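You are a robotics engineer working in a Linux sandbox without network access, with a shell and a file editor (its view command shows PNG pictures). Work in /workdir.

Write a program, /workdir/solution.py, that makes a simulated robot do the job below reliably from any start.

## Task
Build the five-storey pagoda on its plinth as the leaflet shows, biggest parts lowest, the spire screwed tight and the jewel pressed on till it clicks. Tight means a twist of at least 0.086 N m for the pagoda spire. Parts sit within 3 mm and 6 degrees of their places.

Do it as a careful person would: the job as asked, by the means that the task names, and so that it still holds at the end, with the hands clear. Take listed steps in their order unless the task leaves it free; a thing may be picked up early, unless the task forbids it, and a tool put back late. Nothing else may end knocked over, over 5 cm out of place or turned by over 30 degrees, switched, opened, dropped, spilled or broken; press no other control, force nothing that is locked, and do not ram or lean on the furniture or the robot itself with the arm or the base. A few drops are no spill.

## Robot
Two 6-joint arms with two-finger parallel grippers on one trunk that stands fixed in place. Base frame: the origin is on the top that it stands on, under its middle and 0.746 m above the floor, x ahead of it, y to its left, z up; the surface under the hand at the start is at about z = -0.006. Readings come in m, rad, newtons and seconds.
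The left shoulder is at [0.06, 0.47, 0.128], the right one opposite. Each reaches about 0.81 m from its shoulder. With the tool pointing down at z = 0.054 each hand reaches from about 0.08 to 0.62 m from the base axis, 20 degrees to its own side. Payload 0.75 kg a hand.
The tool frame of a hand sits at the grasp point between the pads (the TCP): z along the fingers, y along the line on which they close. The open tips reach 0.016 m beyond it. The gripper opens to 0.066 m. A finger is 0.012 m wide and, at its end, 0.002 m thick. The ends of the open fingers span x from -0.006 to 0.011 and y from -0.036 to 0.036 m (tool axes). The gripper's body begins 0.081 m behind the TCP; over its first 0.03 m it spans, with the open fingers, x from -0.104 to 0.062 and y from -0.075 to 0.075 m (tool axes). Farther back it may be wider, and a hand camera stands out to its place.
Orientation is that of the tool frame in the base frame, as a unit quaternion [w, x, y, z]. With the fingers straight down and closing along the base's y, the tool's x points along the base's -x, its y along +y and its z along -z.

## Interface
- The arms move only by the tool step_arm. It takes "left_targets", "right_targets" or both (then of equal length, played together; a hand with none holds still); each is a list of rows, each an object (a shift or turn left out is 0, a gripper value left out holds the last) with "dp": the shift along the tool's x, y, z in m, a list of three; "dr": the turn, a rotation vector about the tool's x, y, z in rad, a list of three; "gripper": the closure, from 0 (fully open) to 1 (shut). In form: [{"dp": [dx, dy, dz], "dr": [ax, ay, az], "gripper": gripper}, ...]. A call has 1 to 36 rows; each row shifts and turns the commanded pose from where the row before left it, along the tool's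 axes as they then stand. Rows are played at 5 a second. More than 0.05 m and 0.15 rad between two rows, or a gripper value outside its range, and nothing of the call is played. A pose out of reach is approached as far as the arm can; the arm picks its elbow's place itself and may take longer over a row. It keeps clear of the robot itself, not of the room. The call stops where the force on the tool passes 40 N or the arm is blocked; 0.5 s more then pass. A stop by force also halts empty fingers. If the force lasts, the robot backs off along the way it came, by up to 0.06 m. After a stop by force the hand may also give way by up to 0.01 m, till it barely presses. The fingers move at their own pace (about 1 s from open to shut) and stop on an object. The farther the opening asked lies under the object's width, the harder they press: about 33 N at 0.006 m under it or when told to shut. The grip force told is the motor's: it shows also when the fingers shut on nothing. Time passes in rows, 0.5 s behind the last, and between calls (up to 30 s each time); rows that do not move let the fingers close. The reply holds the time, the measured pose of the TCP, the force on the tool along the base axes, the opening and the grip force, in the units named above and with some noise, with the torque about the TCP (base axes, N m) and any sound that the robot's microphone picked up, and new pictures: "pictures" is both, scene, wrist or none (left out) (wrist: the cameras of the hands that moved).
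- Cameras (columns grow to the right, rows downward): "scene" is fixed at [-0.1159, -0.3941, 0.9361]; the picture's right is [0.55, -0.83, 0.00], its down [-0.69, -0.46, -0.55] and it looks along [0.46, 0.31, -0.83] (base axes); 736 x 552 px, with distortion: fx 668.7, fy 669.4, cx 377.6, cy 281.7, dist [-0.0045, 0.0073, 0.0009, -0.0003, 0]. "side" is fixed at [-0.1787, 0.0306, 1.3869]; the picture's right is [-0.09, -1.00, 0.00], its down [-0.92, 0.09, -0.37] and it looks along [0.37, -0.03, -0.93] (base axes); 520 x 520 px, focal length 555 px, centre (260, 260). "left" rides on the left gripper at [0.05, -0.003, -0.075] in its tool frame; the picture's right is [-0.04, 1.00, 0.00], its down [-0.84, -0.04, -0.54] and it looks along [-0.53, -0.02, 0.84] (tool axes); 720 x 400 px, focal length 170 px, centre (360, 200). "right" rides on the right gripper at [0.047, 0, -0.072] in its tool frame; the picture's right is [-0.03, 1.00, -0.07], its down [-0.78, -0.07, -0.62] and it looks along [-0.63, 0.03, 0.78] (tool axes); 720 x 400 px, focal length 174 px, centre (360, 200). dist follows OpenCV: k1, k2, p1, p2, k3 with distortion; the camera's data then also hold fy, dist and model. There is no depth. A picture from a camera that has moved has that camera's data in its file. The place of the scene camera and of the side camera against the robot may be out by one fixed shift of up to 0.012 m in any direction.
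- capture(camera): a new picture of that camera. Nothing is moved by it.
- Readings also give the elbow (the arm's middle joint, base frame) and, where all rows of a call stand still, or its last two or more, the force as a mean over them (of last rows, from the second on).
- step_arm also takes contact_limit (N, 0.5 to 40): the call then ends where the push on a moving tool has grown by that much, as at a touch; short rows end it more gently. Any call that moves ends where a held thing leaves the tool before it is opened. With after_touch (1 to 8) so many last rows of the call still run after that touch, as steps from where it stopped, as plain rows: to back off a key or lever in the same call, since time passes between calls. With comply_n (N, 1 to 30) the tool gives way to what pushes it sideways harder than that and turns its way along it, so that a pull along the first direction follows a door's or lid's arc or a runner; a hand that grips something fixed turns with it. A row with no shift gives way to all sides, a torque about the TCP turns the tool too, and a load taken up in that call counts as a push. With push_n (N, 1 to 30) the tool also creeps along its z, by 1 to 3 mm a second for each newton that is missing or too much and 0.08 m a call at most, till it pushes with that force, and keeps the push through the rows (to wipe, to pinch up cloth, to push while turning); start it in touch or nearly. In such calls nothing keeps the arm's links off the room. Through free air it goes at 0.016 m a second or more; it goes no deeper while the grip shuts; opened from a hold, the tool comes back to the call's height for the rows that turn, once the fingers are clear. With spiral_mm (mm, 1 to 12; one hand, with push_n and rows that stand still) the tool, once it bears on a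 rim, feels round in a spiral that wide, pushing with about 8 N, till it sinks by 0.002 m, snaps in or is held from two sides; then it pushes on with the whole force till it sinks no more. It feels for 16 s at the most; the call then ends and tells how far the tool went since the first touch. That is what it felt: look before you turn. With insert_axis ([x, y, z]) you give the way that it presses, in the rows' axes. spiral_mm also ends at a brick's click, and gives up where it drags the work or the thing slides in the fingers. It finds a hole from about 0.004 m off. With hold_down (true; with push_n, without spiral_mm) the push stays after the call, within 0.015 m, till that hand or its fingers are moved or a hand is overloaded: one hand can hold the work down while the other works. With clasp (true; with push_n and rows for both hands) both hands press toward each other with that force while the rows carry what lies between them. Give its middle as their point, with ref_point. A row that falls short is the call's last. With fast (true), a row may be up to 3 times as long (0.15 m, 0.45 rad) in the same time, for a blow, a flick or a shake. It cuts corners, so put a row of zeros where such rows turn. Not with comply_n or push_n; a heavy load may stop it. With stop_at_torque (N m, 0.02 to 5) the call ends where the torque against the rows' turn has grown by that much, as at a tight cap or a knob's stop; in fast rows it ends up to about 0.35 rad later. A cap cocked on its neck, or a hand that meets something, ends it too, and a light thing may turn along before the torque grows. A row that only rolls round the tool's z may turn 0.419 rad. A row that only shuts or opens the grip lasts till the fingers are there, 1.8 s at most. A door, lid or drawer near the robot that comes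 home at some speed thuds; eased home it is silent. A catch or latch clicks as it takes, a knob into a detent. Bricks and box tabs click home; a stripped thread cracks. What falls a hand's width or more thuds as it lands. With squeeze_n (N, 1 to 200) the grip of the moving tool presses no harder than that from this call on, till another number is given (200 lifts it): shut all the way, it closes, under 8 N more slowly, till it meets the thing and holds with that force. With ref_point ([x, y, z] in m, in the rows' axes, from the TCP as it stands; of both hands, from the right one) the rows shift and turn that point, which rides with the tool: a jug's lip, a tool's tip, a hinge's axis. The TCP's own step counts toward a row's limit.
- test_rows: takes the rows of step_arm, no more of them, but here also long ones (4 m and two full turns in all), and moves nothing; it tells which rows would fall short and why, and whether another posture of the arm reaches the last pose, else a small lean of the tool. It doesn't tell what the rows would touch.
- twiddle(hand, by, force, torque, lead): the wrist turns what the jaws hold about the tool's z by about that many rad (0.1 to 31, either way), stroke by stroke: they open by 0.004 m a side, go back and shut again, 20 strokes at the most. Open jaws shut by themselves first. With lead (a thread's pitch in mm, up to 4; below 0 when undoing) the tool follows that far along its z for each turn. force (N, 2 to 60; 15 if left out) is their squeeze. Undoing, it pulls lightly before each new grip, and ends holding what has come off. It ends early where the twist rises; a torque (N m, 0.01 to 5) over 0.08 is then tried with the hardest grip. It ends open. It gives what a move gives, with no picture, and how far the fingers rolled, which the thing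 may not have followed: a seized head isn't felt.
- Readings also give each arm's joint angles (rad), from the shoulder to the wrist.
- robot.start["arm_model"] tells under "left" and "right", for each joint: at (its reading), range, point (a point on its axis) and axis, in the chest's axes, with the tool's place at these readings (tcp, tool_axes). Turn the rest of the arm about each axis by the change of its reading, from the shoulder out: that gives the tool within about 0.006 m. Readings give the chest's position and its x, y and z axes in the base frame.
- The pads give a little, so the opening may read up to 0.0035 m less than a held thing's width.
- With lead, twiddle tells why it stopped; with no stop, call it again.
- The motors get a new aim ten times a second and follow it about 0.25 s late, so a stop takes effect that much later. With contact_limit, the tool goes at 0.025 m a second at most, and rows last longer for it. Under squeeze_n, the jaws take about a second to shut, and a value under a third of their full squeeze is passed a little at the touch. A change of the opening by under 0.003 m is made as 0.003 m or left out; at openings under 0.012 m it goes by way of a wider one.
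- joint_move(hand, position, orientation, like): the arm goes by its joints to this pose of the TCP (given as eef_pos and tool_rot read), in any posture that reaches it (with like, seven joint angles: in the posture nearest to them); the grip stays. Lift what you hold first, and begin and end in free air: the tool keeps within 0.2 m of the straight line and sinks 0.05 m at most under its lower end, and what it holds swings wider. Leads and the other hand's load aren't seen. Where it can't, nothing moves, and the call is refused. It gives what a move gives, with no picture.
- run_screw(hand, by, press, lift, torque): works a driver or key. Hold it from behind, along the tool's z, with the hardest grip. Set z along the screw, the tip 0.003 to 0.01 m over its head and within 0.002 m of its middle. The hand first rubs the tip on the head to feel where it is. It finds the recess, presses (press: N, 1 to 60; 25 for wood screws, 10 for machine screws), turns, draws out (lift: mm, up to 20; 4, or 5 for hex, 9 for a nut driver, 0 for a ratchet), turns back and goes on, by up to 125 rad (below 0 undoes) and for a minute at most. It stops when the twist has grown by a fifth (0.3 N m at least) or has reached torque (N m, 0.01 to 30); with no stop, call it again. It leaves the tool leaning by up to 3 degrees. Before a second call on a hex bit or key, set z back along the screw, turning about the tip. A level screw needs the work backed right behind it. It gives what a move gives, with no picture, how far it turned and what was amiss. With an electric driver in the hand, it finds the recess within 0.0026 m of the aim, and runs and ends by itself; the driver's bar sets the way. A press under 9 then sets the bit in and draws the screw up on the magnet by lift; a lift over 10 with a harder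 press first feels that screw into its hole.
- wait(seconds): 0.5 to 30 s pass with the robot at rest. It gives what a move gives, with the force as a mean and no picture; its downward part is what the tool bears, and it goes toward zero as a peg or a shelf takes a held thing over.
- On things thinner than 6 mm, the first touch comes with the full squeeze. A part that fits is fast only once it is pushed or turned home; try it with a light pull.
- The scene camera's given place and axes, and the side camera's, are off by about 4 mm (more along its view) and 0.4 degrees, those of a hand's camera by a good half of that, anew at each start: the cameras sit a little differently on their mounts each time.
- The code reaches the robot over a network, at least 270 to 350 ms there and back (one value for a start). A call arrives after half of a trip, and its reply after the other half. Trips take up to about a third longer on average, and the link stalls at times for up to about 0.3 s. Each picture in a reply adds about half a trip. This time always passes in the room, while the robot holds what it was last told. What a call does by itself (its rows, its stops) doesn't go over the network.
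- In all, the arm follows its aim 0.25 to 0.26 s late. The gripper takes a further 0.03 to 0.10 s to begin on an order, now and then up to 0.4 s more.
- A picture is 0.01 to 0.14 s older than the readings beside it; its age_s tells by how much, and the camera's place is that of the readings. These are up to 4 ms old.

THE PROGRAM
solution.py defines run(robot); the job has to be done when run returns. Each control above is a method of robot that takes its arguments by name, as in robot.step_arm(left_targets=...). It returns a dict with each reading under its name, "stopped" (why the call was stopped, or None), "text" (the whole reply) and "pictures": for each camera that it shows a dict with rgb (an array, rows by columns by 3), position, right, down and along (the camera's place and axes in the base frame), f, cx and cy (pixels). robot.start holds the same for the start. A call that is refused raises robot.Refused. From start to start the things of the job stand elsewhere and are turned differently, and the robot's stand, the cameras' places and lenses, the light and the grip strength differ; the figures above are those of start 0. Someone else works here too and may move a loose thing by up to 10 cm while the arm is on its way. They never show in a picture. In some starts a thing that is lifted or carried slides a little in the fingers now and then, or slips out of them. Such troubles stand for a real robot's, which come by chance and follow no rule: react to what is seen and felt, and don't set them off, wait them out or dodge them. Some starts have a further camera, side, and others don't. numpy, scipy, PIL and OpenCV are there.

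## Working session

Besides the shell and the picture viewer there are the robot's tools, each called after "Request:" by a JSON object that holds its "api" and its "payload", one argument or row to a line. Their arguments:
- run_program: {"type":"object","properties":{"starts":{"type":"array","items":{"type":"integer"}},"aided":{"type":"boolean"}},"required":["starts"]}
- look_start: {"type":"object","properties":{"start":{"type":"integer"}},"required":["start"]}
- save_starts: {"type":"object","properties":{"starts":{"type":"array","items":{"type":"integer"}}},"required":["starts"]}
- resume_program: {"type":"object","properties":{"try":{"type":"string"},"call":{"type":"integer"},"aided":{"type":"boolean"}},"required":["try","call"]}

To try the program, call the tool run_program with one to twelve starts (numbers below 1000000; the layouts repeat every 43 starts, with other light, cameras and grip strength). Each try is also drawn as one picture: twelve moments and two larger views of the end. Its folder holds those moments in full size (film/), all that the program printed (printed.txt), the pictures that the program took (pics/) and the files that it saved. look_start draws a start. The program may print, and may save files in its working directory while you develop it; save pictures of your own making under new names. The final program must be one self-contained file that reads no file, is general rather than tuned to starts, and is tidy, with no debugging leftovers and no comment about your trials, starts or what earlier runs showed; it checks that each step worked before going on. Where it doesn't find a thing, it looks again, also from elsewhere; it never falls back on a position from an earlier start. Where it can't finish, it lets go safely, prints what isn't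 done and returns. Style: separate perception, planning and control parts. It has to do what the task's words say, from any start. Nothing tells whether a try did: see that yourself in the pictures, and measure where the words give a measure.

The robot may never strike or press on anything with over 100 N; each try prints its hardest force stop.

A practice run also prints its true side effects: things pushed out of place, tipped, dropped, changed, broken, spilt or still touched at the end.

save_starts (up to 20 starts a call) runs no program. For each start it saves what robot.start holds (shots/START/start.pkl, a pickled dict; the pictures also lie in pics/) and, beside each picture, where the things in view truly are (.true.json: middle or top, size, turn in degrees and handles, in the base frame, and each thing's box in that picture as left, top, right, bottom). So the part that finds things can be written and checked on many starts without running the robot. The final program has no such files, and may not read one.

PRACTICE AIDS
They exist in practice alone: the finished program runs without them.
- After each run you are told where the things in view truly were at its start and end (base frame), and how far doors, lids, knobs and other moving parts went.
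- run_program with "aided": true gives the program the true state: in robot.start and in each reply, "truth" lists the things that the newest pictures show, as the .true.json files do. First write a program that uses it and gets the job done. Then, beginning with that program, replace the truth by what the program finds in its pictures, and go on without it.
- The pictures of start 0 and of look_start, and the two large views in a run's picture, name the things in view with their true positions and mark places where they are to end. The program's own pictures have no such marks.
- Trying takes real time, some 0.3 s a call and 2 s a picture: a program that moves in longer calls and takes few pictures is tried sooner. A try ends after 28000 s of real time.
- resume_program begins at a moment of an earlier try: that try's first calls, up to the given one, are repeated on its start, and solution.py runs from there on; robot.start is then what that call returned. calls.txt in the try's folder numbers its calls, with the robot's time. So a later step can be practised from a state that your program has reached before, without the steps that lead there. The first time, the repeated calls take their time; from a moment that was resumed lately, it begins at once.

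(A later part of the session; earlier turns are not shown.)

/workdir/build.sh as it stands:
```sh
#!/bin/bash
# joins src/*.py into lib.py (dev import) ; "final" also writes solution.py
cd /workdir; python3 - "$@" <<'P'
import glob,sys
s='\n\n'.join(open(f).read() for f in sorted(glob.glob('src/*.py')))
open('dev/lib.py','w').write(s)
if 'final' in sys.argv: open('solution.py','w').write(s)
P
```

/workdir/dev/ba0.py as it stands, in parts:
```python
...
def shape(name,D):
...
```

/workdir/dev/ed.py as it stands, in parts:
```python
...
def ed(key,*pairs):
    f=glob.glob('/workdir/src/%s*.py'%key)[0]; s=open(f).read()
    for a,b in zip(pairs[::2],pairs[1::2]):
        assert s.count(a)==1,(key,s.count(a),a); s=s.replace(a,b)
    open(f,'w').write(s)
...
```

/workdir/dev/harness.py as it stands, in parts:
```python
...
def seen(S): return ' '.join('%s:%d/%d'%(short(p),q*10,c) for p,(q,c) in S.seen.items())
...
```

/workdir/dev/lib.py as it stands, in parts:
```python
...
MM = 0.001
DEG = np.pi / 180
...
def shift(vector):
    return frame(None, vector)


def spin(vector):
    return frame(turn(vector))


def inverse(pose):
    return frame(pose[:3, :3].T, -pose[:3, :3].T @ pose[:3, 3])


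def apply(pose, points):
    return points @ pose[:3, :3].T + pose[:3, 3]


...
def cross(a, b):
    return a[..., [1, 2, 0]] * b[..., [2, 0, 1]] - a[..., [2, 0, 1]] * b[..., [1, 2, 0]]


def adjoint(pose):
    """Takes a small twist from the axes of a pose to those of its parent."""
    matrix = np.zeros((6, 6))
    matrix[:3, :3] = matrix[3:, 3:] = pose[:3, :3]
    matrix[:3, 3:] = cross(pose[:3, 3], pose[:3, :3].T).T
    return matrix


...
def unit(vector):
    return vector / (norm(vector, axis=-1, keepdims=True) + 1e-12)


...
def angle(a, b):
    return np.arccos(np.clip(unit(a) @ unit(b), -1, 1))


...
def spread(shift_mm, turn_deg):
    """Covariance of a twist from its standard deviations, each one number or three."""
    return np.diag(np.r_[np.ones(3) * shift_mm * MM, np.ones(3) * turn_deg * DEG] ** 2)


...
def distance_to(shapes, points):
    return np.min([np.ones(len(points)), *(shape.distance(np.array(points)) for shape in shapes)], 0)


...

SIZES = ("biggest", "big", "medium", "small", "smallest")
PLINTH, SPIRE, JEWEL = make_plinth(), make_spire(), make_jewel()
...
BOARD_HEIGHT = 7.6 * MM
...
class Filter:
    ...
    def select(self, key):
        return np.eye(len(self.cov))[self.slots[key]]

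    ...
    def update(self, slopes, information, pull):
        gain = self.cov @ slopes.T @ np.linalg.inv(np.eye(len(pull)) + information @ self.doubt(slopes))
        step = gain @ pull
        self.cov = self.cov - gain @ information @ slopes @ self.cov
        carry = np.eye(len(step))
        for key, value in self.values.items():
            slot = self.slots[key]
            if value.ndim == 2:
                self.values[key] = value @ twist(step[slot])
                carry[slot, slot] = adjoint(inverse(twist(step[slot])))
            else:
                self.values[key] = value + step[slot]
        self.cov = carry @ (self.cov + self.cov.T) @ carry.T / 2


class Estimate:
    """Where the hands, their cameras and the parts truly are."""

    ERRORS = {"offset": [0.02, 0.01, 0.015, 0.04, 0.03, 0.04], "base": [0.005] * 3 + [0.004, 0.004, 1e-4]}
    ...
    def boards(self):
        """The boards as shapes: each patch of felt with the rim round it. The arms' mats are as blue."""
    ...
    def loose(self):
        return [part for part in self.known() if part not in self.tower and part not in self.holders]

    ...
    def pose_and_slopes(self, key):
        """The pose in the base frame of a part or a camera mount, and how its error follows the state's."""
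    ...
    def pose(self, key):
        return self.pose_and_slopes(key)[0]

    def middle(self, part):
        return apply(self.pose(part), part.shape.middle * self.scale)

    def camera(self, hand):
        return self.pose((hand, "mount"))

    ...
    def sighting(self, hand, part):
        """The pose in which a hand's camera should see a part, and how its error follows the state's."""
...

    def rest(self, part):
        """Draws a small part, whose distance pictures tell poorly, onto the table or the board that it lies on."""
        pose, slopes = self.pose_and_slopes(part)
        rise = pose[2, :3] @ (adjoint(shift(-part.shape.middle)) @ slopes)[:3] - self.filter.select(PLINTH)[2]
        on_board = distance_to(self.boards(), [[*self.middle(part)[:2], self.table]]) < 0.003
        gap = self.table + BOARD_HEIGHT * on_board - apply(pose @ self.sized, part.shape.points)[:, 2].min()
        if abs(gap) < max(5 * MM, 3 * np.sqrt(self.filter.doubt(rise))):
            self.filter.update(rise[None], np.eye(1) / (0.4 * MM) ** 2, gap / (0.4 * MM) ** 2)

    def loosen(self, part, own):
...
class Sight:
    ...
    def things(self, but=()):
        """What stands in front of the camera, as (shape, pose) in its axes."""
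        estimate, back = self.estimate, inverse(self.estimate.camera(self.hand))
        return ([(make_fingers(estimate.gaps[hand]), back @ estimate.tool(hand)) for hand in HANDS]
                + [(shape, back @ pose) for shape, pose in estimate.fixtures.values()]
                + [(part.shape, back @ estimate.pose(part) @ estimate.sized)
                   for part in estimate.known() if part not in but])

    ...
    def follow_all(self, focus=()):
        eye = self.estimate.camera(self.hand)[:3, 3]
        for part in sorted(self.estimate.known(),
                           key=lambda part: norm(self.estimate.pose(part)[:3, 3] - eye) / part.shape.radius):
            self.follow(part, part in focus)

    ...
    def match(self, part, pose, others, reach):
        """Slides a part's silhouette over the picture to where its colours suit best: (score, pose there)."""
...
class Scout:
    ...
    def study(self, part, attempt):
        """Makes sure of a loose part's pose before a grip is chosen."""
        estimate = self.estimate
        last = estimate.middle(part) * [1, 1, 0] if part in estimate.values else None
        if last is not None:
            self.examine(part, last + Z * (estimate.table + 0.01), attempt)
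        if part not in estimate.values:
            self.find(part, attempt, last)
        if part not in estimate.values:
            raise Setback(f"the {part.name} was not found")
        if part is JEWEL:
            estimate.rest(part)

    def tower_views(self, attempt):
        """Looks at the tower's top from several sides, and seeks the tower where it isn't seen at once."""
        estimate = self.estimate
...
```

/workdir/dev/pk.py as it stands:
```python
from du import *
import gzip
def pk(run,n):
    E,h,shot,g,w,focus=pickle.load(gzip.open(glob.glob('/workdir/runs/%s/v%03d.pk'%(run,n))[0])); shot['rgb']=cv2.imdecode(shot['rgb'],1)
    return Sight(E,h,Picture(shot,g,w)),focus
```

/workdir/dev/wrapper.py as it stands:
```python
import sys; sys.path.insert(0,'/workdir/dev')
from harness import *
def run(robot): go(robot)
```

View /workdir/view/s.png

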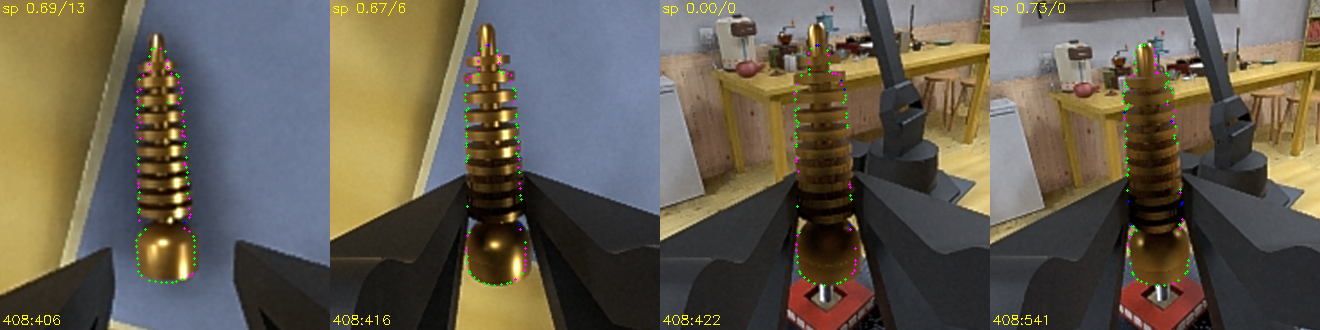

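```bash
cd /workdir && nproc && cat > dev/rings.py <<'P'
from pk import *
import re,multiprocessing as mp
def one(a):
    run,n,true=a
    try: S,f=pk(run,n)
    except Exception as e: return None
    E=S.estimate
    if SPIRE not in E.loose(): return None
    exp,sl=E.sighting(S.hand,SPIRE); ab=adjoint(shift(SPIRE.shape.middle)); oth=S.things([SPIRE])
    doubt=2*E.filter.doubt(sl)+ab@spread(.7,1.5)@ab.T
    ax=unit(cross(Z,inverse(exp)[:3,3])); out=[]
    for l in 0,-8,8:
        fit=S.picture.fit(SPIRE.shape,exp@spin(ax*l*DEG),doubt,oth,E.scale)
        if fit: fit=S.picture.fit(SPIRE.shape,fit.pose,doubt,oth,E.scale)
        out.append((round(fit.quality,2),round(angle((E.camera(S.hand)@fit.pose)[:3,2],Z)/DEG-true)) if fit else (0,0))
    return run[9:],n,round(norm(exp[:3,3])*100),round(angle(E.pose(SPIRE)[:3,2],Z)/DEG-true),[(float(q),int(t)) for q,t in out]
if __name__=='__main__':
    jobs=[]
    for r in sorted(glob.glob('/workdir/runs/04[678]_*')):
        for l in open(r+'/say.txt'):
            m=re.match(r'(\d+) look .*\| sp\[.*?\] \d+/(\d+)',l)
            if m and int(m[2])>60: jobs.append((r.split('/')[-1],int(m[1]),int(m[2])))
    R=[r for r in mp.Pool(8).map(one,jobs) if r]
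    print(len(R))
    for r in R:
        b=max(r[4])
        if abs(r[3])>3 or (b[0]>r[4][0][0]+.03): print(r)
P
cd dev && time python3 rings.py
```

```text
2
127
('329', 403, 18, 8, [(0.73, 10), (0.72, 13), (0.78, -1)])
('329', 406, 15, 12, [(0.79, 8), (0.53, 24), (0.81, 6)])
('329', 408, 13, 10, [(0.71, 7), (0.54, 22), (0.75, 5)])
('349', 362, 16, 6, [(0.85, 0), (0.72, 5), (0.84, 0)])
('352', 382, 16, 0, [(0.85, -3), (0.89, -1), (0.87, -3)])
('384', 387, 19, 0, [(0.86, 0), (0.9, 7), (0.86, -7)])
('399', 385, 16, 4, [(0.91, 0), (0.9, 2), (0.9, 0)])
('322', 373, 19, -1, [(0.82, 0), (0.95, 6), (0.86, -9)])
('338', 380, 18, 0, [(0.88, 0), (0.77, 11), (0.93, -3)])
('340', 411, 18, -1, [(0.85, 2), (0.91, 8), (0.84, -4)])
('349', 364, 16, -1, [(0.79, 0), (0.83, 1), (0.76, -3)])
('397', 474, 14, 0, [(0.89, 1), (0.93, 3), (0.82, -2)])
('400', 520, 16, 0, [(0.76, 1), (0.81, 9), (0.81, -7)])
('406', 412, 16, 0, [(0.78, 1), (0.87, 8), (0.74, -8)])
('406', 440, 11, 1, [(0.79, 3), (0.83, 9), (0.69, -3)])
('407', 357, 17, -1, [(0.85, -1), (0.9, 4), (0.88, -5)])
('407', 362, 15, -1, [(0.82, -1), (0.69, 5), (0.87, -6)])
('408', 403, 18, -5, [(0.52, -9), (0.55, 0), (0.6, -18)])
('408', 406, 15, -5, [(0.69, -9), (0.55, 2), (0.64, -11)])
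('408', 408, 13, -7, [(0.78, -10), (0.59, 3), (0.76, -11)])
('408', 522, 19, -1, [(0.88, 0), (0.89, 7), (0.93, -4)])
('411', 359, 17, 0, [(0.67, 1), (0.71, 3), (0.59, -5)])
('411', 365, 15, 0, [(0.6, -1), (0.7, 13), (0.67, -11)])
('411', 376, 19, -1, [(0.64, -3), (0.55, 3), (0.69, -13)])
real	0m12.720s
user	0m18.993s
sys	0m0.981s
```

```bash
cd /workdir && cp -r src dev/src_055 && cat dev/ed.py && python3 - <<'P'
import sys; sys.path.insert(0,'dev')
from ed import *
ed('30','''    def rest(self, part):
        """Draws a small part, whose distance pictures tell poorly, onto the table or the board that it lies on."""
        pose, slopes = self.pose_and_slopes(part)
        rise = pose[2, :3] @ (adjoint(shift(-part.shape.middle)) @ slopes)[:3] - self.filter.select(PLINTH)[2]
        on_board = distance_to(self.boards(), [[*self.middle(part)[:2], self.table]]) < 0.003
        gap = self.table + BOARD_HEIGHT * on_board - apply(pose @ self.sized, part.shape.points)[:, 2].min()
        if abs(gap) < max(5 * MM, 3 * np.sqrt(self.filter.doubt(rise))):
            self.filter.update(rise[None], np.eye(1) / (0.4 * MM) ** 2, gap / (0.4 * MM) ** 2)
''','''    def rest_jewel(self):
        """Draws the jewel, whose distance pictures tell poorly, onto the table or the board that it lies on."""
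        pose, slopes = self.pose_and_slopes(JEWEL)
        rise = pose[2, :3] @ (adjoint(shift(-JEWEL.shape.middle)) @ slopes)[:3] - self.filter.select(PLINTH)[2]
        on_board = distance_to(self.boards(), [[*self.middle(JEWEL)[:2], self.table]]) < 0.003
        gap = self.table + BOARD_HEIGHT * on_board - apply(pose @ self.sized, JEWEL.shape.points)[:, 2].min()
        if abs(gap) < max(5 * MM, 3 * np.sqrt(self.filter.doubt(rise))):
            self.filter.update(rise[None], np.eye(1) / (0.4 * MM) ** 2, gap / (0.4 * MM) ** 2)

    def rest_spire(self):
        """Where the spire lies on even ground, its taper tells its slope better than a picture does."""
        pose, slopes = self.pose_and_slopes(SPIRE)
        dip = unit(cross(Z, pose[:3, 2])) @ pose[:3, :3] @ slopes[3:]
        under = apply(pose @ self.sized, np.linspace(0, Z * SPIRE.seat, 6)) * [1, 1, 0] + Z * self.table
        off_board, miss = distance_to(self.boards(), under), np.pi / 2 + SPIRE_TAPER - angle(pose[:3, 2], Z)
        if abs(miss) < 15 * DEG and (off_board.min() > 0.003 or off_board.max() < -0.003):
            self.filter.update(dip[None], np.eye(1) / DEG ** 2, np.array([miss]) / DEG ** 2)
''')
ed('60','''        if part is JEWEL:
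            estimate.rest(part)
''','''        if part is JEWEL:
            estimate.rest_jewel()
        if part is SPIRE:
            estimate.rest_spire()
''')
ed('10','''SIZES = ("biggest",''','''SPIRE_TAPER = 4.4 * DEG  # from its foot to its last ring
SIZES = ("biggest",''')
P
./build.sh; cat > dev/rings.py <<'P'
from pk import *
import re
for r in sorted(glob.glob('/workdir/runs/04[678]_*')):
    run=r.split('/')[-1]; on=False; seq=[]
    for l in open(r+'/say.txt'):
        if 'STEP' in l: sp='spire on' in l; on=False
        if ' pick ' in l and sp: on=True; seq.append([])
        m=re.match(r'(\d+) look .*\| sp\[.*?\] (\d+)/(\d+)',l)
        if on and m and int(m[3])>60: seq[-1].append((int(m[1]),int(m[2]),int(m[3])))
    for s in seq:
        out=[]; F=None
        for n,e,t in s[:2]:
            S,f=pk(run,n); E=S.estimate
            tl=lambda: round(angle(E.pose(SPIRE)[:3,2],Z)/DEG,1)
            if F is None: a=tl(); E.rest_spire(); out+=['true',t,'was',a,'->',tl() if tl()!=a else 'same']
            else: E.filter=F; E.values=F.values
            S.follow_all(f); F=E.filter; out+=['|',e,tl(),'%.2f/%d'%S.seen.get(SPIRE,(0,0))]
        print(run[9:],*out)
P
cd dev && python3 rings.py
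```

```text
import glob
def ed(key,*pairs):
    f=glob.glob('/workdir/src/%s*.py'%key)[0]; s=open(f).read()
    for a,b in zip(pairs[::2],pairs[1::2]):
        assert s.count(a)==1,(key,s.count(a),a); s=s.replace(a,b)
    open(f,'w').write(s)
def span(key,a,b,new):
    "replace from a up to (not including) b"
    f=glob.glob('/workdir/src/%s*.py'%key)[0]; s=open(f).read(); assert s.count(a)==1,(key,s.count(a),a); i=s.index(a); j=s.index(b,i+1) if b else len(s)
    open(f,'w').write(s[:i]+new+s[j:])
315 true 94 was 93.0 -> same | 94 93.7 0.82/11 | 94 93.7 0.82/4
329 true 94 was 106.1 -> 100.1 | 104 100.5 0.83/4 | 102 100.3 0.80/1
349 true 94 was 96.0 -> 95.2 | 95 94.6 0.93/4 | 94 94.2 0.92/2
350 true 94 was 93.7 -> same | 94 93.6 0.90/0 | 94 93.7 0.91/0
352 true 94 was 92.0 -> same | 92 92.3 0.96/1 | 93 92.7 0.93/1
353 true 94 was 93.2 -> same | 93 93.2 0.95/0 | 93 92.9 0.95/0
370 true 95 was 94.8 -> 94.7 | 95 94.7 0.88/4 | 95 94.8 0.89/1
379 true 94 was 93.8 -> same | 94 93.7 0.99/0 | 94 93.6 0.99/0
384 true 94 was 93.8 -> 94.0 | 94 94.1 0.87/0 | 94 94.0 0.84/0
388 true 94 was 93.2 -> 93.7 | 94 93.8 0.84/1 | 94 94.1 0.93/4
388 true 94 was 92.9 -> 93.5 | 92 93.0 0.91/3 | 91 92.5 0.80/6
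388 true 94 was 93.4 -> 93.8 | 92 93.4 0.92/3 | 92 92.8 0.83/5
391 true 94 was 93.6 -> same | 94 94.1 0.86/1 | 94 94.4 0.87/0
399 true 94 was 95.6 -> 95.1 | 94 94.3 0.88/6 | 94 93.9 0.88/2
305 true 94 was 94.5 -> same | 95 94.5 0.82/0 | 94 94.4 0.82/0
306 true 94 was 91.5 -> 92.9 | 92 92.9 0.96/0 | 92 92.9 0.97/0
322 true 94 was 93.1 -> 93.7 | 93 93.7 0.81/1 | 94 93.9 0.82/1
327 true 95 was 94.6 -> 94.5 | 95 94.6 0.90/0 | 95 94.6 0.88/3
330 true 94 was 93.9 -> same | 94 93.7 0.92/1 | 94 93.8 0.88/0
338 true 94 was 94.1 -> same | 95 94.5 0.88/3 | 95 94.6 0.88/1
340 true 85 was 84.8 -> same | 85 84.9 0.84/1 | 85 84.9 0.94/0
349 true 94 was 93.9 -> 94.1 | 94 94.0 0.95/1 | 94 93.8 0.94/1
358 true 94 was 94.8 -> same | 95 94.6 0.88/1 | 95 94.6 0.87/0
360 true 94 was 94.1 -> 94.2 | 94 94.2 0.99/1 | 94 94.3 0.88/1
377 true 94 was 93.4 -> 93.9 | 93 93.7 0.96/0 | 93 93.6 0.89/1
397 true 94 was 94.3 -> same | 95 94.4 0.92/1 | 95 94.4 0.92/1
400 true 94 was 94.0 -> same | 94 94.2 0.86/0 | 94 94.3 0.82/0
402 true 94 was 94.0 -> 94.2 | 94 93.9 0.96/0 | 93 93.4 0.72/6
403 true 94 was 93.6 -> 94.0 | 94 94.0 0.76/0 | 94 94.3 0.77/2
404 true 94 was 94.8 -> 94.6 | 95 94.6 0.89/0 | 95 94.6 0.82/0
405
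406 true 94 was 94.0 -> 94.2 | 94 94.3 0.85/1 | 94 94.4 0.71/1
406 true 94 was 93.8 -> 94.2 | 95 94.8 0.84/5 | 95 95.3 0.87/3
407 true 90 was 89.3 -> 91.2 | 89 91.0 0.83/3 | 89 90.3 0.86/5
408 true 94 was 88.9 -> 93.5 | 87 93.5 0.00/0 | 86 93.0 0.67/11
408 true 94 was 93.6 -> 94.0 | 94 93.9 0.95/0 | 94 93.8 0.90/0
409 true 94 was 94.8 -> 94.7 | 95 94.7 0.89/0 | 95 94.8 0.89/0
409 true 94 was 92.6 -> 93.3 | 93 93.2 0.91/0 | 93 93.3 0.96/1
410 true 94 was 94.7 -> 94.6 | 95 95.0 0.85/19 | 95 95.3 0.84/2
410 true 94 was 94.2 -> 94.3 | 95 94.9 0.84/4 | 95 94.9 0.81/0
410 true 94 was 95.2 -> 94.8 | 95 94.5 0.80/2 | 95 94.4 0.82/1
411 true 94 was 93.9 -> 94.2 | 94 93.7 0.83/9
411 true 94 was 91.3 -> 92.7 | 91 92.3 0.76/12 | 91 92.0 0.87/12
```

```bash
cd /workdir && python3 - <<'P'
import sys; sys.path.insert(0,'dev')
from ed import *
ed('30','''            self.filter.update(dip[None], np.eye(1) / DEG ** 2, np.array([miss]) / DEG ** 2)
''','''            self.filter.measure(dip, miss, 0.6 * DEG)
''','''            self.filter.update(rise[None], np.eye(1) / (0.4 * MM) ** 2, gap / (0.4 * MM) ** 2)
''','''            self.filter.measure(rise, gap, 0.4 * MM)
''','''        self.cov = carry @ (self.cov + self.cov.T) @ carry.T / 2
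''','''        self.cov = carry @ (self.cov + self.cov.T) @ carry.T / 2

    def measure(self, slope, miss, noise):
        """Takes in one number that is found to be off by `miss`, give or take `noise`."""
        self.update(slope[None], np.eye(1) / noise ** 2, np.ravel(miss) / noise ** 2)
''')
P
./build.sh; (cd dev && python3 rings.py | grep -E "^(329|407|408)"); awk 'length>120 {print FILENAME": "FNR}' src/*.py; cp dev/wrapper.py solution.py
```

```text
329 true 94 was 106.1 -> 97.4 | 104 98.6 0.87/4 | 102 98.7 0.74/1
407 true 90 was 89.3 -> 92.5 | 89 92.2 0.86/5 | 89 91.6 0.86/10
408 true 94 was 88.9 -> 94.1 | 87 94.1 0.00/0 | 86 94.2 0.67/11
408 true 94 was 93.6 -> 94.2 | 94 94.2 0.95/0 | 94 94.1 0.90/0
```

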